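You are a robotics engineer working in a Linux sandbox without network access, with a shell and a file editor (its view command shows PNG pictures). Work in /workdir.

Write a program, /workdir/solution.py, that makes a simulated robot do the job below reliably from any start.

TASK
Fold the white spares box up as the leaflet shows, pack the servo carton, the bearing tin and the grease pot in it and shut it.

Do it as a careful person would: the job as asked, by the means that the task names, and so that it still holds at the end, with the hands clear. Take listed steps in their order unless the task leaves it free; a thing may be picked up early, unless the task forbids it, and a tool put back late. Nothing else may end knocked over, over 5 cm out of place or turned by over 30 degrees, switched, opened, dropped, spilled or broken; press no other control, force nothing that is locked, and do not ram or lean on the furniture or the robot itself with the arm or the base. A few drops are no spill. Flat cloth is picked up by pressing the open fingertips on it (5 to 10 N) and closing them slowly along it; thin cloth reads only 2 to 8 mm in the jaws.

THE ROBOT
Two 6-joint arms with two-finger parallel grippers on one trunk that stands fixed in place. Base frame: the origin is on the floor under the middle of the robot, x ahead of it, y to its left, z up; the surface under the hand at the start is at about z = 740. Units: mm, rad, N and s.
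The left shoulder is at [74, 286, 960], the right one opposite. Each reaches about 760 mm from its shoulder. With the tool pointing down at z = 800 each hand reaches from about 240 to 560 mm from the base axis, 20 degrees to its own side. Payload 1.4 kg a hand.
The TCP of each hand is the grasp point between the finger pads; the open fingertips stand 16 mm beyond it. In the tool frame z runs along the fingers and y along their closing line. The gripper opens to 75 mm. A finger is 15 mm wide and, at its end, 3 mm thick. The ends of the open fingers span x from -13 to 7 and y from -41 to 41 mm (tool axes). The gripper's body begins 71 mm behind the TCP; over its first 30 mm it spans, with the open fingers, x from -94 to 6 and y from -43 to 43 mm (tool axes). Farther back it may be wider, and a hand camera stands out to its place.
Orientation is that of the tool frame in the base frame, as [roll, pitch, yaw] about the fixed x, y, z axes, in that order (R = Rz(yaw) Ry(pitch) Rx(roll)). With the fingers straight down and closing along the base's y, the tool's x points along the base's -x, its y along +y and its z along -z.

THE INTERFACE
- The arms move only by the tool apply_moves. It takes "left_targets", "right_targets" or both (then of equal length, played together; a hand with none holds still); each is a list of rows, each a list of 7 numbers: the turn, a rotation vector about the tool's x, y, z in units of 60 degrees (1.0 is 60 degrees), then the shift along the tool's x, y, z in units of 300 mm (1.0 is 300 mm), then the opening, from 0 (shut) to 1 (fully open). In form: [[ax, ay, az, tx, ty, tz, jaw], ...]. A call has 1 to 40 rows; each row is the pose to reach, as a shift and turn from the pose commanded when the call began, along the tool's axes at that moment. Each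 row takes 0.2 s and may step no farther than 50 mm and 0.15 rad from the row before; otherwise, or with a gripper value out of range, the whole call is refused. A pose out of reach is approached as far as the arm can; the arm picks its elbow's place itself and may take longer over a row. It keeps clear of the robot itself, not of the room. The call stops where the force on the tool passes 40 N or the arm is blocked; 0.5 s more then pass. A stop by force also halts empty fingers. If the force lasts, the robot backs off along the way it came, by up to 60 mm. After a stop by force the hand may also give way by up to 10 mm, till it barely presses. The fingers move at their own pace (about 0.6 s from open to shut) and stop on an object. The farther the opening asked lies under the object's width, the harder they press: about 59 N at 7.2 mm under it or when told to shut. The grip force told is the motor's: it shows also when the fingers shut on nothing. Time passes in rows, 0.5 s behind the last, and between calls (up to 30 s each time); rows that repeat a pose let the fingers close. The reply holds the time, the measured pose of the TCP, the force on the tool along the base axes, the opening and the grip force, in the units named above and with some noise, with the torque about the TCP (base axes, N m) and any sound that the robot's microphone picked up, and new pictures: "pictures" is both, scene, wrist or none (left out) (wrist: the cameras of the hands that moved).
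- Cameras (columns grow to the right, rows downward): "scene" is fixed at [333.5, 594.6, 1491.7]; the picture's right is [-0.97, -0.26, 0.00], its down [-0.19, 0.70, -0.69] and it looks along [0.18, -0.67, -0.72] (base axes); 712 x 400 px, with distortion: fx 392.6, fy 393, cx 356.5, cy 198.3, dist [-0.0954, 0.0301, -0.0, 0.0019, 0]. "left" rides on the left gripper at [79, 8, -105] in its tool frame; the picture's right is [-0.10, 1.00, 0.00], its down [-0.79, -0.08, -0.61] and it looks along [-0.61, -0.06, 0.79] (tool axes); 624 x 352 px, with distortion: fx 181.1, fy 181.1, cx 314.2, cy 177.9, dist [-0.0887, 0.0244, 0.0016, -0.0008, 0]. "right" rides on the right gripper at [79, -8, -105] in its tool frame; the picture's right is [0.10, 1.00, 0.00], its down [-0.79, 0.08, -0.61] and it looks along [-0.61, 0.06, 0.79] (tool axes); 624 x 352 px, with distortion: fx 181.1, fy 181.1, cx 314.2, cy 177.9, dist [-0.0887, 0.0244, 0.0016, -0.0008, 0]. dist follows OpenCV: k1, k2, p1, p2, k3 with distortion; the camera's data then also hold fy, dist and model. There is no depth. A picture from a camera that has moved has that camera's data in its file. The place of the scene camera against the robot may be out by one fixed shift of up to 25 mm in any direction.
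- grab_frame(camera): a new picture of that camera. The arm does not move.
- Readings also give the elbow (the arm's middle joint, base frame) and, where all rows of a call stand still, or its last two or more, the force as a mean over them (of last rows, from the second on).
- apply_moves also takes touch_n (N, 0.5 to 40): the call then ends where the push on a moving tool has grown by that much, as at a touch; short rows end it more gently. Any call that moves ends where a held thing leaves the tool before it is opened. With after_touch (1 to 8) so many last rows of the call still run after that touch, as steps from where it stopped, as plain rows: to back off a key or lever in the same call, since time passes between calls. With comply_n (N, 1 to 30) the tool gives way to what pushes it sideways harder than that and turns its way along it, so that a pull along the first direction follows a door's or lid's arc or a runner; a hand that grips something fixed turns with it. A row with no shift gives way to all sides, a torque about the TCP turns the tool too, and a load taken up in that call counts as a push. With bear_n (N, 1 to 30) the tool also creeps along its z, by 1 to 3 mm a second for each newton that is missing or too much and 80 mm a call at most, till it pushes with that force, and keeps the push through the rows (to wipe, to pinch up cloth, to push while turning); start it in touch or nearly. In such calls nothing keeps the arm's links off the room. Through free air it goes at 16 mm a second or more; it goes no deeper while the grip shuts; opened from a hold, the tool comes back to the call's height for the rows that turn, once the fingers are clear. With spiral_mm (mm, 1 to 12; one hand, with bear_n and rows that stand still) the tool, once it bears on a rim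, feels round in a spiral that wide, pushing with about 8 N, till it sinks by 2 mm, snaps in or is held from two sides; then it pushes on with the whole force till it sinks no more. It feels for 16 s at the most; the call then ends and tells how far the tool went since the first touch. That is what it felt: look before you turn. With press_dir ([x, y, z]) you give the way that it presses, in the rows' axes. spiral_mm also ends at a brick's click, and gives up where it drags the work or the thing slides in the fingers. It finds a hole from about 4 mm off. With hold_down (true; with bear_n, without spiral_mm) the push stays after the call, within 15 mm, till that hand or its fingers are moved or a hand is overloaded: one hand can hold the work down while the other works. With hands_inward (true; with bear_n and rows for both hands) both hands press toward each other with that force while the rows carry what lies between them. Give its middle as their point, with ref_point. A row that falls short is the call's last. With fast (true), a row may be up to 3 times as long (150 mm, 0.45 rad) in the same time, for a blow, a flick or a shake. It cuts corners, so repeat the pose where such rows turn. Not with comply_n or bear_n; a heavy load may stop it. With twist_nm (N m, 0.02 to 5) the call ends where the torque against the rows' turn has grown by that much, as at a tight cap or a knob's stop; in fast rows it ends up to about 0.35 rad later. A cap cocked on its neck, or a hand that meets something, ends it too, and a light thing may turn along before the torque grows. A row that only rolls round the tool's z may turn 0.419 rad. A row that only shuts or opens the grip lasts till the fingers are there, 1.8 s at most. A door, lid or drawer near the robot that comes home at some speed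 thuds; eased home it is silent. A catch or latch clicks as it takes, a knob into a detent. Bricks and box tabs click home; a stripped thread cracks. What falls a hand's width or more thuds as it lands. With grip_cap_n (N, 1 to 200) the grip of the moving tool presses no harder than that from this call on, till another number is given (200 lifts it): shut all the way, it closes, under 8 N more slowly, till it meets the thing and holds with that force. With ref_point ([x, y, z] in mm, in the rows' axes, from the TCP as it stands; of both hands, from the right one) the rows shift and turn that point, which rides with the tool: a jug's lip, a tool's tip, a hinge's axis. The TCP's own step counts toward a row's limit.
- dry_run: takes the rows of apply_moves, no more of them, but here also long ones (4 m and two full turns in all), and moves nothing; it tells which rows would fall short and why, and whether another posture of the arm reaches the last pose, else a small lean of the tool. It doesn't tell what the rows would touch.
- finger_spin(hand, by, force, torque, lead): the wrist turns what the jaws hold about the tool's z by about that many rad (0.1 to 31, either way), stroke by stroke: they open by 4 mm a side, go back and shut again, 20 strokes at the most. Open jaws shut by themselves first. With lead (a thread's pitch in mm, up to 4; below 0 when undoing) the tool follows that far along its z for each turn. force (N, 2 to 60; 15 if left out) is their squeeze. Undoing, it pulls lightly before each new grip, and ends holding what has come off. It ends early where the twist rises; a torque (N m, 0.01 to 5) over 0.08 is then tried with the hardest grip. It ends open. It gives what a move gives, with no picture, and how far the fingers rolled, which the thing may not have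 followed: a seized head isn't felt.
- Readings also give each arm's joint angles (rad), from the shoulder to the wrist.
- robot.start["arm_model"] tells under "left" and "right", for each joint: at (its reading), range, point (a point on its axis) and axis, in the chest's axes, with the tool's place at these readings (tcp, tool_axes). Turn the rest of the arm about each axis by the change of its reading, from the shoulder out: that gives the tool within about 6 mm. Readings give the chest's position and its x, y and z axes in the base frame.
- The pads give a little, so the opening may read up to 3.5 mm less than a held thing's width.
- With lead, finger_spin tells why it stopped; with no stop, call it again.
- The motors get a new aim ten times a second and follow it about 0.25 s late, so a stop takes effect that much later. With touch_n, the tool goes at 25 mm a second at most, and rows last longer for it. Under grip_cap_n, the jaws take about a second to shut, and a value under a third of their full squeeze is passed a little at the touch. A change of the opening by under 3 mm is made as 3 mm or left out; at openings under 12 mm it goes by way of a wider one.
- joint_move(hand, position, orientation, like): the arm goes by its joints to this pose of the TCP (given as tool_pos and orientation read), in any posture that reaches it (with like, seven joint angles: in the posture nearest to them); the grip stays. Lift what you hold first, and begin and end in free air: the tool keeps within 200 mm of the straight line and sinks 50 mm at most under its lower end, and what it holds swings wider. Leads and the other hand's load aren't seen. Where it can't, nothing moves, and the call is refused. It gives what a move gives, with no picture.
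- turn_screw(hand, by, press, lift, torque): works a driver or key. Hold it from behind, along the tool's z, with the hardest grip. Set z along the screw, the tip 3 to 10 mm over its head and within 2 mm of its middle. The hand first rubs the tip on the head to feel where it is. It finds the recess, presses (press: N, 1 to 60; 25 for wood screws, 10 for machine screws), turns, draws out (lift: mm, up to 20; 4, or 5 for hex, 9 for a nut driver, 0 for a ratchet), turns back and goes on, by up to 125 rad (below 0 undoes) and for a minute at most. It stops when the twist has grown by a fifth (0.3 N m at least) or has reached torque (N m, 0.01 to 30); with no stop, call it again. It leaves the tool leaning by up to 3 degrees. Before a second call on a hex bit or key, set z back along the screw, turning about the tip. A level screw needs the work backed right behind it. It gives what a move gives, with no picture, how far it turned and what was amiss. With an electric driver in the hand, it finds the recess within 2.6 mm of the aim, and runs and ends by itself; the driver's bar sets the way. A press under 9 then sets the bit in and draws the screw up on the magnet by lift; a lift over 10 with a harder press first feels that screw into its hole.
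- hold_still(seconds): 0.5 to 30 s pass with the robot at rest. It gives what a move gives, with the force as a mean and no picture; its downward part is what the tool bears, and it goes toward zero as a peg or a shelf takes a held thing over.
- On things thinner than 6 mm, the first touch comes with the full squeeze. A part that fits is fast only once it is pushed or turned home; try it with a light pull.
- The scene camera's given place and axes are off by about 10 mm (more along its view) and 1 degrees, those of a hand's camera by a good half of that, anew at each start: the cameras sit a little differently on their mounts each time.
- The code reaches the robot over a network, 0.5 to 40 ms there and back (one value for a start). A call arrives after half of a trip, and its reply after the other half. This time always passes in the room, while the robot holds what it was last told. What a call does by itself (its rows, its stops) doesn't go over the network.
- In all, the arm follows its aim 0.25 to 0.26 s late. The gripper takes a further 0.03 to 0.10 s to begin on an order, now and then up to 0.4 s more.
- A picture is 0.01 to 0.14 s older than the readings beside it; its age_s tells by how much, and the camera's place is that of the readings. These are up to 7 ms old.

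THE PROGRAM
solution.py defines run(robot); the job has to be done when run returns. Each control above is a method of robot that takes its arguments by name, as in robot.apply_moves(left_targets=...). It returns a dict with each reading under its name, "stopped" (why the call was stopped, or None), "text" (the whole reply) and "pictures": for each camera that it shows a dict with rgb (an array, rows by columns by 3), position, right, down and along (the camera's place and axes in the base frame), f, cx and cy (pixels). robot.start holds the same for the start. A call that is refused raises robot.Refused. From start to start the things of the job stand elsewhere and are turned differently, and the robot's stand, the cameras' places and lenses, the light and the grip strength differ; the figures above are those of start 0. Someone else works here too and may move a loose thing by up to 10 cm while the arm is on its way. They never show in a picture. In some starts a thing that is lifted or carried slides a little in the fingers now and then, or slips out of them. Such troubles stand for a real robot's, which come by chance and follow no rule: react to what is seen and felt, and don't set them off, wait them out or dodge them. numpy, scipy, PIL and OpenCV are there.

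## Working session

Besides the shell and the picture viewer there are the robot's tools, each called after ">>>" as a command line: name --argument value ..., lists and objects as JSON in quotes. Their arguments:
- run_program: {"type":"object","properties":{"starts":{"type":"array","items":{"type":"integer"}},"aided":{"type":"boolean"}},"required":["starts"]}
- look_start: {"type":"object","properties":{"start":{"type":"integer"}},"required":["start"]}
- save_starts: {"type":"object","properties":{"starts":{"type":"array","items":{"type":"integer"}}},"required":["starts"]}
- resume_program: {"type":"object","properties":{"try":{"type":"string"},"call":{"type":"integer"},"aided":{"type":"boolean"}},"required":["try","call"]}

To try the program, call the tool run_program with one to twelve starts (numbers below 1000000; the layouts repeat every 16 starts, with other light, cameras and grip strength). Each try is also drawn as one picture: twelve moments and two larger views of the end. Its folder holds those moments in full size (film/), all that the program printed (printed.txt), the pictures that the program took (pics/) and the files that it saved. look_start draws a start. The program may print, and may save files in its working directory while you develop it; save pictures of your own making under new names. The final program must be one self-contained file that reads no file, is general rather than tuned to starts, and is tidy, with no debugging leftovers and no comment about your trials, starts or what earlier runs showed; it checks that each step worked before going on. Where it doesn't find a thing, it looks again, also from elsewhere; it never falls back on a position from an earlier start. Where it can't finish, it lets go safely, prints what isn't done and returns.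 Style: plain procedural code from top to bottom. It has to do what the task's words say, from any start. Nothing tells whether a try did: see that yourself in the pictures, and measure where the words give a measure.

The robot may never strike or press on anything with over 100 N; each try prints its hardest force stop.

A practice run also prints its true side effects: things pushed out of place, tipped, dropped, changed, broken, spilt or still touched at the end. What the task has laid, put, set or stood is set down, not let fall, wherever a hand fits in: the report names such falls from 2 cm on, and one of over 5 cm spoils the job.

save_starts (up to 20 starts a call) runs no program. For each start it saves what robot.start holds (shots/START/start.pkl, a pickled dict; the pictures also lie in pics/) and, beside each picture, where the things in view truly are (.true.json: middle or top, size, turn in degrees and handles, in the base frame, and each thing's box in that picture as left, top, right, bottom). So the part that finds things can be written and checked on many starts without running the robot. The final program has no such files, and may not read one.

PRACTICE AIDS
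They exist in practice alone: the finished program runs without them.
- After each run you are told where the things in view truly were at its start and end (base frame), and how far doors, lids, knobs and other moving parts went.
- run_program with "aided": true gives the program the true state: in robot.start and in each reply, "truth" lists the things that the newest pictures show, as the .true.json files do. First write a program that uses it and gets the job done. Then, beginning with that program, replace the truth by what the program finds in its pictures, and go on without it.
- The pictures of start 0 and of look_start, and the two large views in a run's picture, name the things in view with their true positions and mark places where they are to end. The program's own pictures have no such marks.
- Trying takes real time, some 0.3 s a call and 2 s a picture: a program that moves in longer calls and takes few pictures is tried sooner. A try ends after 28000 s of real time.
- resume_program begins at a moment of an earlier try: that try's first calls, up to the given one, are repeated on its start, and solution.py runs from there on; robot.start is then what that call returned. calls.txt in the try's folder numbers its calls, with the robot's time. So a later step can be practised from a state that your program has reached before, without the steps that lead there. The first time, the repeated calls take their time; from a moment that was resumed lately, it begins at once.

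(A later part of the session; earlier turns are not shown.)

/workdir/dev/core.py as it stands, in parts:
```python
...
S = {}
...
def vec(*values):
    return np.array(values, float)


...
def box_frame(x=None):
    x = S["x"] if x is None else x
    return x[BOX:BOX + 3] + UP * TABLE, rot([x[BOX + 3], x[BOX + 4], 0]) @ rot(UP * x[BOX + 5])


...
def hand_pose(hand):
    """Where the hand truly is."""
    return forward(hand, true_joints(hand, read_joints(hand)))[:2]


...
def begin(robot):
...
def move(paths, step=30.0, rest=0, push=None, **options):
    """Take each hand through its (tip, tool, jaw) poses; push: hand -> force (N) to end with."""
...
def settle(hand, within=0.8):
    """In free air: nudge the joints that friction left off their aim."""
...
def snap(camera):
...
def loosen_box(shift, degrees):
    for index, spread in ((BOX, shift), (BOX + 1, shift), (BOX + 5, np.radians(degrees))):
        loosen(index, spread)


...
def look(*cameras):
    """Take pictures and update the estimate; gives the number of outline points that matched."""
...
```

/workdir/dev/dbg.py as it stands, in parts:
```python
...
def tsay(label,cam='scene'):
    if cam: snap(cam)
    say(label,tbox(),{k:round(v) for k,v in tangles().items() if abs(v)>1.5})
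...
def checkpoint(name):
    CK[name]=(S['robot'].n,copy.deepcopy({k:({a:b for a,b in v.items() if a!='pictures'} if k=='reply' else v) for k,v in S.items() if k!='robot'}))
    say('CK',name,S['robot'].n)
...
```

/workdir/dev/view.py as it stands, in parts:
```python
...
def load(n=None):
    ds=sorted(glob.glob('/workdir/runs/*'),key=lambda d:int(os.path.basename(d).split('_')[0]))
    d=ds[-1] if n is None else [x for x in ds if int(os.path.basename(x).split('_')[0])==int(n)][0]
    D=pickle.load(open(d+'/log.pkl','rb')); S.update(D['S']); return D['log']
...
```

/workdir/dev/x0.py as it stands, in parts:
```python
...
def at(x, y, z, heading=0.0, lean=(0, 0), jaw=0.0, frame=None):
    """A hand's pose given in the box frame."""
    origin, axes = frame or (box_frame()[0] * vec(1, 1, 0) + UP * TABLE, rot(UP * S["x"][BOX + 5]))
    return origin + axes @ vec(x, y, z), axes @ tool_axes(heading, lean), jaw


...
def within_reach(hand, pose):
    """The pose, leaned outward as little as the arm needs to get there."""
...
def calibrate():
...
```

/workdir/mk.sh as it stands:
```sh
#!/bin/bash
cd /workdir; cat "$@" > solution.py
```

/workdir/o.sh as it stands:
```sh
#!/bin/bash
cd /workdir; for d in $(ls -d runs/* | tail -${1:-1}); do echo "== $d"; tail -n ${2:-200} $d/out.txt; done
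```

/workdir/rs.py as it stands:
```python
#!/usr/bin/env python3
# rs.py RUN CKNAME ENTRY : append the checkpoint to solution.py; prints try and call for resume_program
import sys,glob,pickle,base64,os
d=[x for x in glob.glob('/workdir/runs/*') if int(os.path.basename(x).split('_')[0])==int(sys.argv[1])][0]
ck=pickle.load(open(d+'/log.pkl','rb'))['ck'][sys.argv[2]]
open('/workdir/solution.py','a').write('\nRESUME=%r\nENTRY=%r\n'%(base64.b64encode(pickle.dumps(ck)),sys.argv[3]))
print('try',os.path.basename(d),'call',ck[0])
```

View /workdir/start0/pics/000_scene.png

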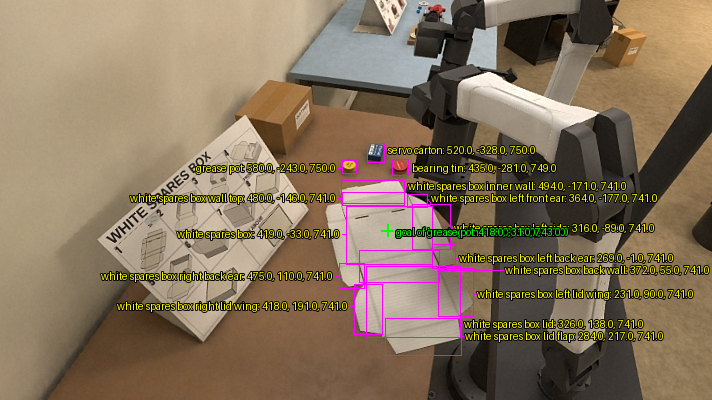

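```bash
cd /workdir; python3 -c "
import json
for t in json.load(open('shots/7/pics/000_scene.true.json')):
    print({k:v for k,v in t.items() if k not in ('box',)})
" | cut -c1-420; sed -n 295,320p dev/core.py
```

```text
def settle(hand, within=0.8):
    """In free air: nudge the joints that friction left off their aim."""
    for _ in range(3):
        aim, q = S["aim"][hand], read_joints(hand)
        if np.linalg.norm(forward(hand, aim)[0] - forward(hand, q)[0]) < within:
            return
        lead = S["drift"][hand] * DEADBAND
        off = aim - q
        lead = np.where(np.abs(off) < 0.001, lead, np.where(off * lead > 0, lead + off, np.sign(off) * DEADBAND * 0.9))
        pose = forward(hand, aim + lead)[:2]
        rows = {hand + "_targets": [row(S["sent"][hand], pose, S["jaw"][hand])] * 2}
        S["reply"] = S["robot"].apply_moves(**rows)
        S["sent"][hand], S["drift"][hand] = pose, lead / DEADBAND
        note("settle", S["reply"])


# ------------------------------------------------------------------ vision

def camera_pose(camera, shot, x):
    """Place and axes (columns: right, down, along) of a camera, with its errors applied."""
    if camera == "scene":
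        place = shot["position"] + x[SCENE:SCENE + 3]
        axes = rot(x[SCENE + 3:SCENE + 6]) @ np.array([shot["right"], shot["down"], shot["along"]]).T
        return place, axesTraceback (most recent call last):
  File "<string>", line 4, in <module>
    print({k:v for k,v in t.items() if k not in ('box',)})
                          ^^^^^^^
AttributeError: 'str' object has no attribute 'items'
```

```bash
cd /workdir; python3 -c "
import json
d=json.load(open('shots/7/pics/000_scene.true.json'))
print(d.keys())
for k,v in d.items():
    if isinstance(v,list):
        for t in v: print(t)
    else: print(k,v)
" | cut -c1-420; cat runs/011_start7/out.txt | head -40; ls runs/011_start7 runs/011_start7/film
```

```text
dict_keys(['time_s', 'things'])
time_s 0.0
{'name': 'white spares box', 'centre': [290.0, 185.0, 741.0], 'size': [183.0, 148.0, 3.0], 'yaw': -12.0, 'tilt': 0, 'foot_top_z': [740.0, 743.0], 'box': [300, 186, 424, 280]}
{'name': 'servo carton', 'centre': [476.0, -71.0, 750.0], 'size': [56.0, 42.0, 21.0], 'yaw': 76.0, 'tilt': 0, 'foot_top_z': [740.0, 761.0], 'box': [321, 116, 350, 137]}
{'name': 'white spares box inside', 'top': [291.0, 187.0, 743.0], 'size': [156.0, 111.0], 'yaw': -12.0}
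{'name': 'bearing tin', 'centre': [482.0, -259.0, 749.0], 'size': [48.0, 48.0, 19.0], 'yaw': 123.0, 'tilt': 0, 'foot_top_z': [740.0, 759.0], 'box': [357, 80, 370, 92]}
{'name': 'grease pot', 'centre': [361.0, -94.0, 750.0], 'size': [39.0, 39.0, 20.0], 'yaw': -64.0, 'tilt': 0, 'foot_top_z': [740.0, 760.0], 'box': [376, 123, 393, 140]}
{'name': 'white spares box right side', 'centre': [405.0, 160.0, 741.0], 'moves': 'turns', 'axis': [-0.21, -0.98, 0.0], 'pivot': [380.0, 166.0, 741.0], 'now': 0.0, 'shut_open': [90.0, 0.0], 'box': [281, 176, 346, 230]}
{'name': 'white spares box right back ear', 'centre': [425.0, 258.0, 741.0], 'handles': [[426.0, 280.0, 741.0]], 'moves': 'turns', 'axis': [0.98, -0.21, 0.0], 'pivot': [420.0, 229.0, 741.0], 'now': 0.0, 'shut_open': [90.0, 0.0], 'box': [265, 218, 300, 249]}
{'name': 'white spares box back wall', 'centre': [311.0, 283.0, 741.0], 'moves': 'turns', 'axis': [0.98, -0.21, 0.0], 'pivot': [306.0, 258.0, 741.0], 'now': -0.0, 'shut_open': [90.0, 0.0], 'box': [281, 231, 379, 302]}
{'name': 'white spares box right front ear', 'centre': [384.0, 63.0, 741.0], 'handles': [[375.0, 41.0, 741.0]], 'moves': 'turns', 'axis': [-0.98, 0.21, 0.0], 'pivot': [390.0, 91.0, 741.0], 'now': -0.0, 'shut_open': [90.0, 0.0], 'box': [328, 163, 363, 186]}
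{'name': 'white spares box front wall', 'centre': [269.0, 88.0, 741.0], 'moves': 'turns', 'axis': [-0.98, 0.21, 0.0], 'pivot': [275.0, 113.0, 741.0], 'now': -0.0, 'shut_open': [90.0, 0.0], 'box': [348, 172, 433, 227]}
{'name': 'white spares box wall top', 'centre': [263.0, 59.0, 741.0], 'moves': 'turns', 'axis': [-0.98, 0.21, 0.0], 'pivot': [264.0, 63.0, 741.0], 'now': -0.0, 'shut_open': [90.0, 0.0], 'box': [364, 171, 435, 209]}
{'name': 'white spares box left side', 'centre': [176.0, 210.0, 741.0], 'moves': 'turns', 'axis': [0.21, 0.98, 0.0], 'pivot': [201.0, 204.0, 741.0], 'now': -0.0, 'shut_open': [90.0, 0.0], 'box': [380, 228, 424, 288]}
{'name': 'white spares box inner wall', 'centre': [257.0, 32.0, 741.0], 'handles': [[254.0, 15.0, 741.0]], 'moves': 'turns', 'axis': [-0.98, 0.21, 0.0], 'pivot': [262.0, 56.0, 741.0], 'now': -0.0, 'shut_open': [90.0, 0.0], 'box': [366, 160, 442, 206]}
{'name': 'white spares box right lid wing', 'centre': [436.0, 356.0, 741.0], 'handles': [[453.0, 364.0, 741.0]], 'moves': 'turns', 'axis': [-0.21, -0.98, 0.0], 'pivot': [416.0, 357.0, 741.0], 'now': 0.0, 'shut_open': [90.0, 0.0], 'box': [220, 249, 281, 299]}
{'name': 'white spares box lid', 'centre': [331.0, 375.0, 741.0], 'moves': 'turns', 'axis': [0.98, -0.21, 0.0], 'pivot': [316.0, 307.0, 741.0], 'now': 0.0, 'shut_open': [90.0, 0.0], 'box': [226, 249, 359, 363]}
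{'name': 'white spares box left back ear', 'centre': [197.0, 307.0, 741.0], 'handles': [[211.0, 326.0, 741.0]], 'moves': 'turns', 'axis': [0.98, -0.21, 0.0], 'pivot': [190.0, 279.0, 741.0], 'now': 0.0, 'shut_open': [90.0, 0.0], 'box': [361, 280, 395, 315]}
flat15 edge [148.3 -21.    4.9] F[4.6, -1.0, 2.6] ([290.0, 185.0, 742.0], -12.0, 0) {}
flat15 0 [144.9 -21.6   6. ] F[1.7, -0.1, 0.6] ([290.0, 185.0, 742.0], -12.0, 0) {}
flat15 2 [132.4 -21.2   9.3] F[-0.2, 1.1, -0.2] ([290.0, 185.0, 742.0], -12.0, 0) {}
flat15 4 [130.4 -21.1   8.6] F[1.9, 0.0, 0.8] ([290.0, 185.0, 742.0], -12.0, 0) {}
flat15 7 [130.4 -21.2   8.8] F[1.6, -0.6, 0.8] ([290.0, 185.0, 742.0], -12.0, 0) {}
flat15 11 [127.6 -20.9  10.3] F[2.0, -1.2, -1.0] ([290.0, 185.0, 742.0], -12.0, 0) {}
flat15 16 [126.3 -20.8  14.5] F[2.9, -1.0, -0.5] ([290.0, 185.0, 742.0], -12.0, 0) {}
flat15 away [165.7 -19.9   5.5] F[-4.7, 1.8, 1.0] ([290.0, 185.0, 742.0], -12.0, 0) {}
pad15 edge [148.5 -23.1   3.2] F[3.8, -0.4, 2.3] ([290.0, 185.0, 742.0], -12.0, 0) {}
pad15 0 [140.7 -22.    3.9] F[2.8, 0.3, 0.6] ([290.0, 185.0, 742.0], -12.0, 0) {}
pad15 2 [140.5 -22.    3.7] F[2.2, 0.6, -0.5] ([290.0, 185.0, 742.0], -12.0, 0) {}
pad15 4 [140.5 -22.    3.8] F[2.7, 0.6, -1.4] ([290.0, 185.0, 742.0], -12.0, 0) {}
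pad15 7 [140.5 -22.1   4.2] F[4.3, -0.6, -1.7] ([290.0, 185.0, 742.0], -12.0, 0) {}
pad15 11 [140.3 -22.    5.6] F[3.9, -1.0, -1.9] ([290.0, 185.0, 742.0], -12.0, 0) {'side+': 2}
pad15 16 [123.9 -18.8  12.4] F[0.9, -1.0, 0.1] ([290.0, 185.0, 742.0], -12.0, 0) {}
pad15 away [164.9 -20.5   5.4] F[-2.1, 1.4, 0.5] ([290.0, 185.0, 742.0], -12.0, 0) {}
pad15s edge [140.8 -22.7   3.1] F[3.8, -1.3, 2.2] ([290.0, 185.0, 742.0], -12.0, 0) {}
pad15s 0 [140.7 -22.6   3.3] F[5.1, -1.6, 1.8] ([290.0, 185.0, 742.0], -12.0, 0) {}
pad15s 2 [140.5 -22.7   3.5] F[5.0, -0.5, -0.1] ([290.0, 185.0, 742.0], -12.0, 0) {}
pad15s 4 [140.5 -22.6   3.6] F[6.5, -0.4, -1.4] ([290.0, 185.0, 742.0], -12.0, 0) {}
pad15s 7 [140.4 -22.7   3.5] F[5.7, -0.1, -1.3] ([290.0, 185.0, 742.0], -12.0, 0) {}
pad15s 11 [139.4 -21.9   4.9] F[5.1, -0.8, -1.9] ([289.0, 185.0, 742.0], -12.0, 0) {'side+': 2}
pad15s 16 [137.8 -21.    9.2] F[4.3, 0.2, -1.3] ([288.0, 186.0, 744.0], -11.0, 1) {'side+': 5}
pad15s away [165.7 -19.2   5.4] F[-3.1, 1.4, 1.4] ([287.0, 186.0, 742.0], -11.0, 0) {}
runs/011_start7:
calls.txt
film
film.png
log.pkl
out.txt
pics
printed.txt
solution.py

runs/011_start7/film:
00_38s.png
01_44s.png
02_50s.png
03_55s.png
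04_61s.png
05_70s.png
06_80s.png
07_86s.png
08_92s.png
09_97s.png
10_103s.png
11_103s.png
```

```bash
cd /workdir; python3 -c "
import sys; sys.path.insert(0,'dev')
from view import *
L=load(11)
for e in L[-22:]:
    r=e.get('reply')
    if r is None: continue
    t=r.get('truth')
    print(e['kind'],r.get('clock'),None if t is None else [(x['name'][17:],x.get('now')) for x in t if 'right side' in x['name']], len(t or []))
"; tail -5 runs/011_start7/calls.txt; cat runs/011_start7/printed.txt | tail
```

```text
move 87.4 [('right side', 1.2)] 16
settle 88.3 [('right side', 1.2)] 16
settle 89.3 [('right side', 1.2)] 16
snap None [('right side', 1.2)] 16
move 90.5 [('right side', 1.2)] 16
move 91.9 [('right side', 1.1)] 16
snap None [('right side', 1.1)] 16
move 92.8 [('right side', 1.1)] 16
snap None [('right side', 1.1)] 16
move 94.2 [('right side', 1.1)] 16
snap None [('right side', 1.1)] 16
move 95.5 [('right side', 1.1)] 16
snap None [('right side', 1.1)] 16
move 97.1 [('right side', 1.1)] 16
snap None [('right side', 1.1)] 16
move 98.8 [('right side', 2.0)] 16
snap None [('right side', 2.0)] 16
move 100.8 [('right side', 4.8)] 16
snap None [('right side', 4.8)] 16
move 102.8 [('right side', 0.6)] 16
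snap None [('right side', 0.6)] 16
86 98.8 s grab_frame
87 100.8 s apply_moves
88 100.8 s grab_frame
89 102.8 s apply_moves
90 102.8 s grab_frame
```

```bash
cd /workdir; ls pics; python3 -c "
import json,glob
for s in range(16):
    d=json.load(open('shots/%d/pics/000_scene.true.json'%s))['things']
    print(s,[(t['name'][:7],t.get('centre',[0,0])[:2],t.get('yaw')) for t in d if 'now' not in t and 'inside' not in t['name']])
"
```

```text
a.png
b.png
blank0.png
leaf0.png
m0.png
m1.png
m2.png
m3.png
rect.png
0 [('white s', [419.0, -33.0], 28.0), ('servo c', [520.0, -328.0], 93.0), ('bearing', [435.0, -281.0], -64.0), ('grease ', [580.0, -243.0], -107.0)]
1 [('white s', [431.0, 132.0], 1.0), ('servo c', [405.0, -156.0], 145.0), ('bearing', [570.0, -155.0], 97.0), ('grease ', [615.0, -75.0], -112.0)]
2 [('white s', [468.0, 12.0], -21.0), ('servo c', [484.0, -246.0], -7.0), ('bearing', [387.0, -313.0], 52.0), ('grease ', [383.0, -173.0], -117.0)]
3 [('white s', [337.0, 188.0], -174.0), ('servo c', [273.0, -190.0], -175.0), ('bearing', [467.0, -204.0], 70.0), ('grease ', [190.0, -85.0], 11.0)]
4 [('white s', [416.0, 1.0], -23.0), ('servo c', [466.0, -213.0], 54.0), ('bearing', [552.0, -212.0], 73.0), ('grease ', [347.0, -228.0], -85.0)]
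5 [('white s', [463.0, -22.0], 15.0), ('servo c', [343.0, -262.0], -127.0), ('bearing', [455.0, -310.0], 76.0), ('grease ', [309.0, -180.0], -172.0)]
6 [('white s', [469.0, 227.0], 27.0), ('servo c', [378.0, -34.0], 97.0), ('bearing', [579.0, -124.0], -90.0), ('grease ', [514.0, -204.0], -162.0)]
7 [('white s', [290.0, 185.0], -12.0), ('servo c', [476.0, -71.0], 76.0), ('bearing', [482.0, -259.0], 123.0), ('grease ', [361.0, -94.0], -64.0)]
8 [('white s', [400.0, 97.0], 35.0), ('servo c', [304.0, -236.0], -103.0), ('bearing', [241.0, -132.0], -80.0), ('grease ', [447.0, -189.0], 170.0)]
9 [('white s', [446.0, 177.0], -11.0), ('servo c', [516.0, -150.0], 79.0), ('bearing', [404.0, -118.0], -38.0), ('grease ', [314.0, -112.0], -77.0)]
10 [('white s', [320.0, 136.0], 31.0), ('servo c', [342.0, -252.0], -135.0), ('bearing', [257.0, -127.0], -80.0), ('grease ', [465.0, -140.0], -166.0)]
11 [('white s', [417.0, 243.0], 165.0), ('servo c', [337.0, -155.0], 55.0), ('bearing', [254.0, -87.0], 87.0), ('grease ', [475.0, -170.0], -22.0)]
12 [('white s', [438.0, 121.0], -4.0), ('servo c', [333.0, -188.0], 3.0), ('bearing', [474.0, -195.0], 97.0), ('grease ', [477.0, -122.0], -127.0)]
13 [('white s', [455.0, 145.0], 32.0), ('servo c', [309.0, -126.0], 170.0), ('bearing', [441.0, -116.0], -53.0), ('grease ', [563.0, -260.0], -136.0)]
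14 [('white s', [424.0, 61.0], 8.0), ('servo c', [335.0, -195.0], 60.0), ('bearing', [350.0, -319.0], 143.0), ('grease ', [445.0, -208.0], 8.0)]
15 [('white s', [308.0, 181.0], 18.0), ('servo c', [425.0, -84.0], 88.0), ('bearing', [365.0, -207.0], 128.0), ('grease ', [451.0, -208.0], 78.0)]
```

```bash
cd /workdir
cat > dev/x4.py <<'E'
def inbox(h):
    o,A=box_frame(); return (hand_pose(h)[0]-o)@A
def job(robot): pass
def finger(x,y,z,heading,lean,jaw,off):
    p,R,j=at(x,y,z,heading,lean,jaw); return p-R@off,R,j
def bx(*v): return box_frame()[1]@vec(*v)
def rest():
    S['tag']='hold'
    hold=lambda z: at(-20,-45,z,170,(0,24))
    move({'right':[within_reach('right',hold(60)),hold(8)]})
    move({'right':[hold(3)]},push={'right':vec(0,0,-12)})
    heading,lean,jaw,off=90,(-14,0),30,vec(0,-15,0)
    S['tag']='lift'
    f=lambda x,z,lean=lean: finger(x,20,z,heading,lean,jaw,off)
    def st(l):
        p,R=hand_pose('left'); o,A=box_frame(); tsay('%s %s F%s'%(l,np.round((p+R@off-o)@A,1),S['reply']['left_force']),None)
    move({'left':[within_reach('left',f(150,45)),f(150,10)]},rest=1)
    settle('left'); loosen_box(2,1); look('left'); snap('scene')
    move({'left':[f(149,0)]},push={'left':vec(0,0,-2)},step=5)
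    move({'left':[f(141,0)]},push={'left':bx(-4,0,-1)},step=3,rest=1); st('edge')
    def arc(a,Fr,Fp,r=50):
        c,s=np.cos(np.radians(a)),np.sin(np.radians(a))
        move({'left':[f(91.5+r*c+0*s,r*s)]},push={'left':bx(-Fr*c-Fp*s,0,-Fr*s+Fp*c)},step=3,rest=1); st(a)
    for a,Fr,Fp in ((0,4,1),(5,4,2),(10,4,2),(20,4,2),(30,3,2),(40,2,2)): arc(a,Fr,Fp)
    snap('scene'); snap('left')
    for a,Fr,Fp,r in ((50,1,2,47),(60,0,2,44)): arc(a,Fr,Fp,r)
    snap('scene'); snap('left')
    checkpoint('up60')
    for a in (50,40,30,20): arc(a,0,0,44)
    snap('scene')
E
./mk.sh dev/core.py dev/x0.py dev/x4.py dev/dbg.py; ./rs.py 8 cal rest
```

```text
try 008_start7 call 23
```

>>> resume_program --try "008_start7" --call 23 --aided true

```text
start 7: the program ran to its end; ended at 46 s after 3 calls; force stops 0; side effects: none; picture: runs/012_start7/film.png
truly, at the start (base frame, mm): white spares box middle [290.0, 185.0, 741.0], turned -12.0 degrees; servo carton middle [476.0, -71.0, 750.0], turned 76.0 degrees; white spares box inside top [291.0, 187.0, 743.0], turned -12.0 degrees; bearing tin middle [482.0, -259.0, 749.0], turned 123.0 degrees; grease pot middle [361.0, -94.0, 750.0], turned -64.0 degrees; white spares box right side middle [405.0, 160.0, 741.0], turned to 0.0 degrees (shut 90.0, open 0.0); white spares box right back ear middle [425.0, 258.0, 741.0], turned to 0.0 degrees (shut 90.0, open 0.0); white spares box back wall middle [311.0, 283.0, 741.0], turned to -0.0 degrees (shut 90.0, open 0.0); white spares box right front ear middle [384.0, 63.0, 741.0], turned to -0.0 degrees (shut 90.0, open 0.0); white spares box front wall middle [269.0, 88.0, 741.0], turned to -0.0 degrees (shut 90.0, open 0.0); white spares box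 wall top middle [263.0, 59.0, 741.0], turned to -0.0 degrees (shut 90.0, open 0.0); white spares box left side middle [176.0, 210.0, 741.0], turned to -0.0 degrees (shut 90.0, open 0.0); white spares box inner wall middle [257.0, 32.0, 741.0], turned to -0.0 degrees (shut 90.0, open 0.0); white spares box right lid wing middle [436.0, 356.0, 741.0], turned to 0.0 degrees (shut 90.0, open 0.0); white spares box lid middle [331.0, 375.0, 741.0], turned to 0.0 degrees (shut 90.0, open 0.0); white spares box left back ear middle [197.0, 307.0, 741.0], turned to 0.0 degrees (shut 90.0, open 0.0)
truly, at the end (base frame, mm): white spares box middle [290.0, 185.0, 741.0], turned -12.0 degrees; servo carton middle [476.0, -71.0, 750.0], turned 76.0 degrees; white spares box inside top [291.0, 187.0, 743.0], turned -12.0 degrees; bearing tin middle [482.0, -259.0, 749.0], turned 123.0 degrees; grease pot middle [361.0, -94.0, 750.0], turned -64.0 degrees; white spares box front wall middle [269.0, 88.0, 741.0], turned to -0.0 degrees (shut 90.0, open 0.0); white spares box wall top middle [263.0, 59.0, 741.0], turned to -0.0 degrees (shut 90.0, open 0.0); white spares box inner wall middle [257.0, 32.0, 741.0], turned to -0.0 degrees (shut 90.0, open 0.0); white spares box left front ear middle [155.0, 112.0, 741.0], turned to -0.0 degrees (shut 90.0, open 0.0); white spares box left side middle [176.0, 210.0, 741.0], turned to -0.0 degrees (shut 90.0, open 0.0); white spares box right front ear middle [384.0, 63.0, 741.0], turned to -0.0 degrees (shut 90.0, open 0.0); white spares box right side middle [405.0, 160.0, 741.0], turned to 0.0 degrees (shut 90.0, open 0.0); white spares box back wall middle [311.0, 283.0, 741.0], turned to -0.0 degrees (shut 90.0, open 0.0);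 white spares box left back ear middle [197.0, 307.0, 741.0], turned to 0.0 degrees (shut 90.0, open 0.0); white spares box right back ear middle [425.0, 258.0, 741.0], turned to 0.0 degrees (shut 90.0, open 0.0); white spares box lid middle [331.0, 375.0, 741.0], turned to 0.0 degrees (shut 90.0, open 0.0)
truly, parts that move: white spares box right side turns from 90 (shut) to 0 (open) degrees: 0 at the start, 0 to 0 on the way, 0 at the end; white spares box right back ear turns from 90 (shut) to 0 (open) degrees: 0 at the start, 0 to 0 on the way, 0 at the end; white spares box back wall turns from 90 (shut) to 0 (open) degrees: -0 at the start, -0 to -0 on the way, -0 at the end; white spares box right front ear turns from 90 (shut) to 0 (open) degrees: -0 at the start, -0 to -0 on the way, -0 at the end; white spares box front wall turns from 90 (shut) to 0 (open) degrees: -0 at the start, -0 to -0 on the way, -0 at the end; white spares box wall top turns from 90 (shut) to 0 (open) degrees: -0 at the start, -0 to -0 on the way, -0 at the end; white spares box left side turns from 90 (shut) to 0 (open) degrees: -0 at the start, -0 to -0 on the way, -0 at the end; white spares box inner wall turns from 90 (shut) to 0 (open) degrees: -0 at the start, -0 to -0 on the way, -0 at the end
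```

```bash
cd /workdir; ./o.sh
```

```text
== runs/012_start7
EXC Trouble("a move ended early: row 28 (row 28: the arm would meet the robot's body; short by 30.0 mm and 0.017 rad)") [('run', 772), ('rest', 707), ('move', 294)]
at exc ([290.0, 185.0, 741.0], -12.0, 0) {}
```

```bash
cd /workdir; python3 - <<'E'
s=open('dev/x4.py').read()
s=s.replace("def job(robot): pass","def job(robot):\n    begin(robot); calibrate(); checkpoint('cal'); rest()")
s=s.replace("at(-20,-45,z,170,(0,24))","at(-10,0,z,90,(18,0))")
s=s.replace("90,(-14,0),30,vec(0,-15,0)","-90,(-14,-12),30,vec(0,15,0)")
open('dev/x4.py','w').write(s)
E
./mk.sh dev/core.py dev/x0.py dev/x4.py dev/dbg.py
```

```text
(no output)
```

>>> run_program --starts '[8]' --aided true

```text
start 8: the program ran to its end; ended at 70 s after 50 calls; force stops 0; side effects: spares box is still touched; picture: runs/013_start8/film.png
truly, at the start (base frame, mm): white spares box middle [400.0, 97.0, 741.0], turned 35.0 degrees; servo carton middle [304.0, -236.0, 750.0], turned -103.0 degrees; white spares box inside top [399.0, 98.0, 743.0], turned 35.0 degrees; bearing tin middle [241.0, -132.0, 749.0], turned -80.0 degrees; grease pot middle [447.0, -189.0, 750.0], turned 170.0 degrees; white spares box left side middle [304.0, 30.0, 741.0], turned to 0.0 degrees (shut 90.0, open 0.0); white spares box left back ear middle [247.0, 112.0, 741.0], turned to 0.0 degrees (shut 90.0, open 0.0); white spares box left front ear middle [361.0, -52.0, 741.0], turned to -0.0 degrees (shut 90.0, open 0.0); white spares box back wall middle [343.0, 179.0, 741.0], turned to -0.0 degrees (shut 90.0, open 0.0); white spares box left lid wing middle [200.0, 198.0, 741.0], turned to 0.0 degrees (shut 90.0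, open 0.0); white spares box front wall middle [457.0, 15.0, 741.0], turned to -0.0 degrees (shut 90.0, open 0.0); white spares box wall top middle [473.0, -9.0, 741.0], turned to -0.0 degrees (shut 90.0, open 0.0); white spares box lid middle [289.0, 256.0, 741.0], turned to -0.0 degrees (shut 90.0, open 0.0); white spares box inner wall middle [489.0, -32.0, 741.0], turned to -0.0 degrees (shut 90.0, open 0.0); white spares box right side middle [496.0, 163.0, 741.0], turned to -0.0 degrees (shut 90.0, open 0.0); white spares box right back ear middle [440.0, 245.0, 741.0], turned to 0.0 degrees (shut 90.0, open 0.0)
truly, at the end (base frame, mm): white spares box middle [400.0, 97.0, 741.0], turned 35.0 degrees; servo carton middle [304.0, -236.0, 750.0], turned -103.0 degrees; white spares box inside top [399.0, 98.0, 743.0], turned 35.0 degrees; bearing tin middle [241.0, -132.0, 749.0], turned -80.0 degrees; white spares box right side middle [496.0, 163.0, 741.0], turned to 0.0 degrees (shut 90.0, open 0.0); white spares box right back ear middle [440.0, 245.0, 742.0], turned to 0.0 degrees (shut 90.0, open 0.0); white spares box back wall middle [343.0, 179.0, 741.0], turned to 0.0 degrees (shut 90.0, open 0.0); white spares box front wall middle [457.0, 15.0, 741.0], turned to -0.0 degrees (shut 90.0, open 0.0); white spares box left side middle [304.0, 30.0, 741.0], turned to 0.0 degrees (shut 90.0, open 0.0); white spares box right front ear middle [553.0, 81.0, 742.0], turned to 0.0 degrees (shut 90.0, open 0.0); white spares box wall top middle [473.0, -9.0, 742.0], turned to -0.0 degrees (shut 90.0, open 0.0); white spares box left back ear middle [247.0, 112.0, 742.0], turned to 0.0 degrees (shut 90.0, open 0.0); white spares box left front ear middle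 [361.0, -52.0, 742.0], turned to -0.0 degrees (shut 90.0, open 0.0); white spares box inner wall middle [489.0, -32.0, 742.0], turned to -0.0 degrees (shut 90.0, open 0.0); white spares box right lid wing middle [375.0, 320.0, 742.0], turned to -0.0 degrees (shut 90.0, open 0.0); white spares box lid middle [289.0, 256.0, 742.0], turned to -0.0 degrees (shut 90.0, open 0.0)
truly, parts that move: white spares box left side turns from 90 (shut) to 0 (open) degrees: 0 at the start, 0 to 0 on the way, 0 at the end; white spares box left back ear turns from 90 (shut) to 0 (open) degrees: 0 at the start, 0 to 0 on the way, 0 at the end; white spares box left front ear turns from 90 (shut) to 0 (open) degrees: -0 at the start, -0 to -0 on the way, -0 at the end; white spares box back wall turns from 90 (shut) to 0 (open) degrees: -0 at the start, -0 to -0 on the way, 0 at the end; white spares box left lid wing turns from 90 (shut) to 0 (open) degrees: 0 at the start, 0 to 0 on the way, 0 at the end; white spares box front wall turns from 90 (shut) to 0 (open) degrees: -0 at the start, -0 to -0 on the way, -0 at the end; white spares box wall top turns from 90 (shut) to 0 (open) degrees: -0 at the start, -0 to -0 on the way, -0 at the end; white spares box lid turns from 90 (shut) to 0 (open) degrees: -0 at the start, -0 to -0 on the way, -0 at the end
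```

```bash
cd /workdir; ./o.sh
```

```text
== runs/013_start8
scene True
left tips [[259.1 163. ]
 [359.8 154.2]]
True
left 112 141 tip change [-4.2 -1.5  0.6] shake [-0.9  0.   0.5] box [384.6  94. ]
left 119 156 tip change [-3.4  5.6 -0.7] shake [ 1.3  1.1 -1.7] box [377.1  97.7]
left 111 143 tip change [ 2.  -0.9  1.1] shake [ 0.3 -0.3  0.3] box [377.7  96.5]
right tips [[259.7 152.8]
 [363.3 161.8]]
True
right 121 147 tip change [1.4 3.7 8.3] shake [-0.4  0.3  1.2] box [381.2 101.8]
right 134 174 tip change [ 2.3  1.9 -0.7] shake [ 1.4  0.2 -0.6] box [381.8 102.7]
right 126 141 tip change [2.9 3.8 3.2] shake [0.1 2.  3.5] box [381.9 103.2]
CK cal 23
edge [138.5  21.2   2.6] F[5.3, 2.4, 3.0] ([400.0, 97.0, 741.0], 35.0, 0) {}
0 [138.4  21.7   3. ] F[0.6, 2.3, -0.9] ([400.0, 97.0, 741.0], 35.0, 0) {}
5 [138.3  21.6   7.1] F[1.6, 3.8, -1.8] ([400.0, 97.0, 741.0], 35.0, 0) {'side+': 4}
10 [138.2  21.4   7.5] F[2.2, 3.6, -1.6] ([400.0, 97.0, 741.0], 35.0, 0) {'side+': 5}
20 [137.4  21.3  11.4] F[6.7, 3.2, -2.5] ([400.0, 97.0, 741.0], 35.0, 0) {'side+': 9}
30 [106.7  26.7  22. ] F[2.6, 0.0, -1.6] ([400.0, 97.0, 741.0], 35.0, 0) {}
40 [105.1  28.2  29. ] F[2.5, 0.0, -0.7] ([400.0, 97.0, 741.0], 35.0, 0) {}
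50 [102.5  24.6  33.9] F[2.6, 0.2, -0.3] ([400.0, 97.0, 741.0], 35.0, 0) {}
60 [97.8 23.4 37.4] F[2.6, -0.3, -0.8] ([400.0, 97.0, 741.0], 35.0, 0) {}
CK up60 45
50 [117.   20.8  35.6] F[-2.3, -0.7, 0.6] ([400.0, 97.0, 741.0], 35.0, 0) {}
40 [122.6  19.   29.2] F[-3.8, 1.1, 0.8] ([400.0, 97.0, 741.0], 35.0, 0) {}
30 [131.2  14.9  22.9] F[2.1, -0.4, 0.2] ([400.0, 97.0, 741.0], 35.0, 0) {}
20 [133.4  17.3  17.5] F[-2.0, 0.1, 0.3] ([400.0, 97.0, 741.0], 35.0, 0) {}
```

```bash
cd /workdir; cat > dev/x4.py <<'E'
def inbox(h):
    o,A=box_frame(); return (hand_pose(h)[0]-o)@A
def job(robot):
    begin(robot); calibrate(); checkpoint('cal'); rest()
def finger(x,y,z,heading,lean,jaw,off):
    p,R,j=at(x,y,z,heading,lean,jaw); return p-R@off,R,j
def bx(*v): return box_frame()[1]@vec(*v)
def rest():
    S['tag']='hold'
    hold=lambda z: at(-10,20,z,90,(18,0))
    move({'right':[within_reach('right',hold(60)),hold(8)]})
    move({'right':[hold(3)]},push={'right':vec(0,0,-15)})
    heading,lean,jaw,off=-90,(-14,-12),30,vec(0,15,0)
    S['tag']='lift'
    f=lambda x,z,lean=lean: finger(x,20,z,heading,lean,jaw,off)
    def st(l):
        p,R=hand_pose('left'); o,A=box_frame(); tsay('%s %s F%s R%s'%(l,np.round((p+R@off-o)@A,1),np.round(S['reply']['left_force']@A,1),np.round(inbox('right'),1)),None)
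    move({'left':[within_reach('left',f(150,45)),f(150,10)]},rest=1)
    settle('left'); snap('scene')
    move({'left':[f(149,0)]},push={'left':vec(0,0,-2)},step=5)
    move({'left':[f(141,0)]},push={'left':bx(-4,0,-2)},step=3,rest=1); st('edge')
    def arc(a,Fr,Fp,r=50):
        c,s=np.cos(np.radians(a)),np.sin(np.radians(a))
        F=vec(-Fr*c-Fp*s,0,-Fr*s+Fp*c)
        move({'left':[f(90+r*c+0*s,r*s)],'right':[hold(3)]},push={'left':bx(*F),'right':bx(-F[0]*.6,0,-18)},step=3,rest=1); st(a)
    for a,Fr,Fp in ((0,11,-2),(0,11,1),(5,11,2),(10,11,3),(15,11,3),(20,11,3),(25,11,3),(30,11,3),(40,10,3),(50,10,3)): arc(a,Fr,Fp)
    snap('scene'); snap('left')
    checkpoint('up50')
    for a,Fr,Fp in ((50,8,0),(40,6,-1),(35,4,-1),(30,2,0),(25,0,0)): arc(a,Fr,Fp)
    move({'left':[f(155,20)]}); st('away')
    snap('scene')
    checkpoint('away')
E
./mk.sh dev/core.py dev/x0.py dev/x4.py dev/dbg.py; ./rs.py 13 cal rest
```

```text
try 013_start8 call 23
```

>>> resume_program --try "013_start8" --call 23 --aided true

```text
start 8: the program ran to its end; ended at 72 s after 28 calls; force stops 0; side effects: spares box is still touched; picture: runs/014_start8/film.png
truly, at the start (base frame, mm): white spares box middle [400.0, 97.0, 741.0], turned 35.0 degrees; servo carton middle [304.0, -236.0, 750.0], turned -103.0 degrees; white spares box inside top [399.0, 98.0, 743.0], turned 35.0 degrees; bearing tin middle [241.0, -132.0, 749.0], turned -80.0 degrees; grease pot middle [447.0, -189.0, 750.0], turned 170.0 degrees; white spares box left side middle [304.0, 30.0, 741.0], turned to 0.0 degrees (shut 90.0, open 0.0); white spares box left back ear middle [247.0, 112.0, 741.0], turned to 0.0 degrees (shut 90.0, open 0.0); white spares box left front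 ear middle [361.0, -52.0, 741.0], turned to -0.0 degrees (shut 90.0, open 0.0); white spares box back wall middle [343.0, 179.0, 741.0], turned to -0.0 degrees (shut 90.0, open 0.0); white spares box left lid wing middle [200.0, 198.0, 741.0], turned to 0.0 degrees (shut 90.0, open 0.0); white spares box front wall middle [457.0, 15.0, 741.0], turned to -0.0 degrees (shut 90.0, open 0.0); white spares box wall top middle [473.0, -9.0, 741.0], turned to -0.0 degrees (shut 90.0, open 0.0); white spares box lid middle [289.0, 256.0, 741.0], turned to -0.0 degrees (shut 90.0, open 0.0); white spares box inner wall middle [489.0, -32.0, 741.0], turned to -0.0 degrees (shut 90.0, open 0.0); white spares box right side middle [496.0, 163.0, 741.0], turned to -0.0 degrees (shut 90.0, open 0.0); white spares box right back ear middle [440.0, 245.0, 741.0], turned to 0.0 degrees (shut 90.0, open 0.0)
truly, at the end (base frame, mm): white spares box middle [400.0, 97.0, 741.0], turned 35.0 degrees; servo carton middle [304.0, -236.0, 750.0], turned -103.0 degrees; white spares box inside top [399.0, 98.0, 743.0], turned 35.0 degrees; grease pot middle [447.0, -189.0, 750.0], turned 170.0 degrees; white spares box right side middle [496.0, 163.0, 743.0], turned to 4.2 degrees (shut 90.0, open 0.0); white spares box back wall middle [343.0, 179.0, 741.0], turned to 0.1 degrees (shut 90.0, open 0.0); white spares box right back ear middle [440.0, 245.0, 743.0], turned to 0.0 degrees (shut 90.0, open 0.0); white spares box left side middle [304.0, 30.0, 741.0], turned to 0.0 degrees (shut 90.0, open 0.0); white spares box front wall middle [457.0, 15.0, 741.0], turned to -0.0 degrees (shut 90.0, open 0.0); white spares box right front ear middle [553.0, 81.0, 743.0], turned to -0.0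 degrees (shut 90.0, open 0.0); white spares box left back ear middle [247.0, 112.0, 742.0], turned to 0.1 degrees (shut 90.0, open 0.0); white spares box wall top middle [473.0, -9.0, 742.0], turned to -0.0 degrees (shut 90.0, open 0.0); white spares box left front ear middle [361.0, -52.0, 742.0], turned to -0.0 degrees (shut 90.0, open 0.0); white spares box lid middle [289.0, 256.0, 742.0], turned to -0.1 degrees (shut 90.0, open 0.0); white spares box inner wall middle [489.0, -32.0, 742.0], turned to -0.0 degrees (shut 90.0, open 0.0); white spares box right lid wing middle [375.0, 320.0, 741.0], turned to 0.0 degrees (shut 90.0, open 0.0)
truly, parts that move: white spares box left side turns from 90 (shut) to 0 (open) degrees: 0 at the start, 0 to 0 on the way, 0 at the end; white spares box left back ear turns from 90 (shut) to 0 (open) degrees: 0 at the start, 0 to 0.1 on the way, 0.1 at the end; white spares box left front ear turns from 90 (shut) to 0 (open) degrees: -0 at the start, -0 to -0 on the way, -0 at the end; white spares box back wall turns from 90 (shut) to 0 (open) degrees: -0 at the start, -0 to 0.1 on the way, 0.1 at the end; white spares box left lid wing turns from 90 (shut) to 0 (open) degrees: 0 at the start, 0 to 0 on the way, 0 at the end; white spares box front wall turns from 90 (shut) to 0 (open) degrees: -0 at the start, -0 to -0 on the way, -0 at the end; white spares box wall top turns from 90 (shut) to 0 (open) degrees: -0 at the start, -0 to -0 on the way, -0 at the end; white spares box lid turns from 90 (shut) to 0 (open) degrees: -0 at the start, -0.1 to -0 on the way, -0.1 at the end
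```

```bash
cd /workdir; ./o.sh
```

```text
== runs/014_start8
edge [135.7  20.3   1.8] F[ 5.3 -1.3  2.9] R[-17.2  21.   -3.1] ([400.0, 97.0, 741.0], 35.0, 0) {}
0 [132.4  19.7   1.6] F[12.  -0.8  3.1] R[-15.   19.4  -2.3] ([400.0, 97.0, 741.0], 35.0, 0) {}
0 [132.1  20.    2.3] F[ 9.1  1.9 -0.3] R[-15.1  19.4  -2.4] ([400.0, 97.0, 741.0], 35.0, 0) {}
5 [132.1  19.8   4.7] F[ 9.6  1.3 -1.8] R[-15.1  19.4  -2.4] ([400.0, 97.0, 741.0], 35.0, 0) {'side+': 2}
10 [132.1  19.7   6.6] F[13.  -1.4 -1.9] R[-15.2  19.3  -2.5] ([400.0, 97.0, 741.0], 35.0, 0) {'side+': 4}
15 [132.1  19.7   8. ] F[12.1 -0.7 -1.6] R[-15.1  19.2  -2.4] ([400.0, 97.0, 741.0], 35.0, 0) {'side+': 6}
20 [131.   19.7  11. ] F[13.  -0.6 -2.1] R[-14.9  19.4  -2.2] ([400.0, 97.0, 741.0], 35.0, 0) {'side+': 9}
25 [131.   19.8  11.2] F[12.9 -1.2 -2.1] R[-15.   19.5  -2.3] ([400.0, 97.0, 741.0], 35.0, 0) {'side+': 10}
30 [131.   19.7  12.4] F[13.4 -0.8 -1.8] R[-15.   19.5  -2.3] ([400.0, 97.0, 741.0], 35.0, 0) {'side+': 11}
40 [130.5  19.9  16.2] F[12.3 -1.2 -2.1] R[-15.3  19.9  -2.6] ([400.0, 97.0, 741.0], 35.0, 0) {'side+': 15}
50 [129.3  20.1  19.6] F[11.1 -1.2 -1. ] R[-15.6  20.1  -2.7] ([400.0, 97.0, 741.0], 35.0, 0) {'side+': 19}
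CK up50 44
50 [130.8  20.3  19.9] F[ 6.8 -1.7 -1.3] R[-16.4  20.8  -3.3] ([400.0, 97.0, 741.0], 35.0, 0) {'side+': 20}
40 [105.3  33.9  19.9] F[ 0.4 -0.5 -0.2] R[-16.4  21.   -3.5] ([400.0, 97.0, 741.0], 35.0, 0) {'side+': 4}
35 [112.6  29.7  20.1] F[-3.1  2.5  1.1] R[-16.7  21.1  -3.7] ([400.0, 97.0, 741.0], 35.0, 0) {'side+': 4}
30 [120.4  23.5  22.2] F[-2.   1.4 -0.3] R[-17.   21.4  -3.7] ([400.0, 97.0, 741.0], 35.0, 0) {'side+': 4}
25 [136.5  17.2  23.3] F[-1.4  1.8  0.5] R[-18.   22.3  -4. ] ([400.0, 97.0, 741.0], 35.0, 0) {'side+': 4}
away [156.1  19.   22.1] F[-1.   0.5 -0.5] R[-18.   22.3  -4. ] ([400.0, 97.0, 741.0], 35.0, 0) {'side+': 4}
CK away 51
```

View /workdir/pics/leaf0.png

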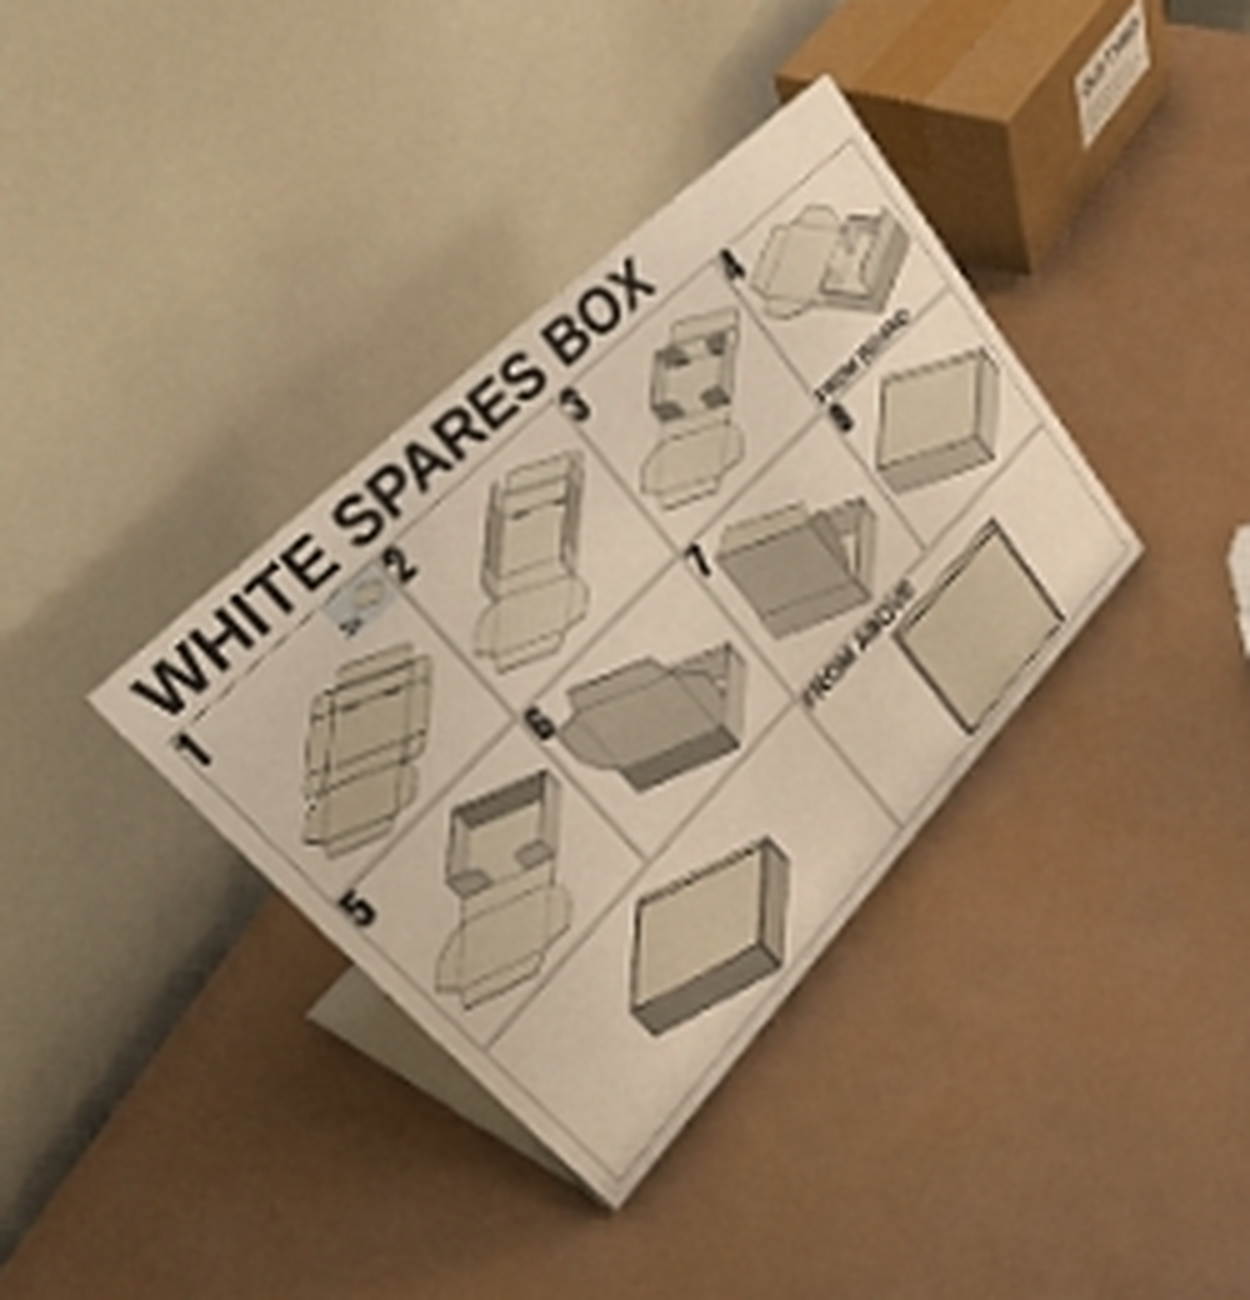

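```bash
cd /workdir
python3 dev/view.py 14 1:4 b
```

```text
(no output)
```

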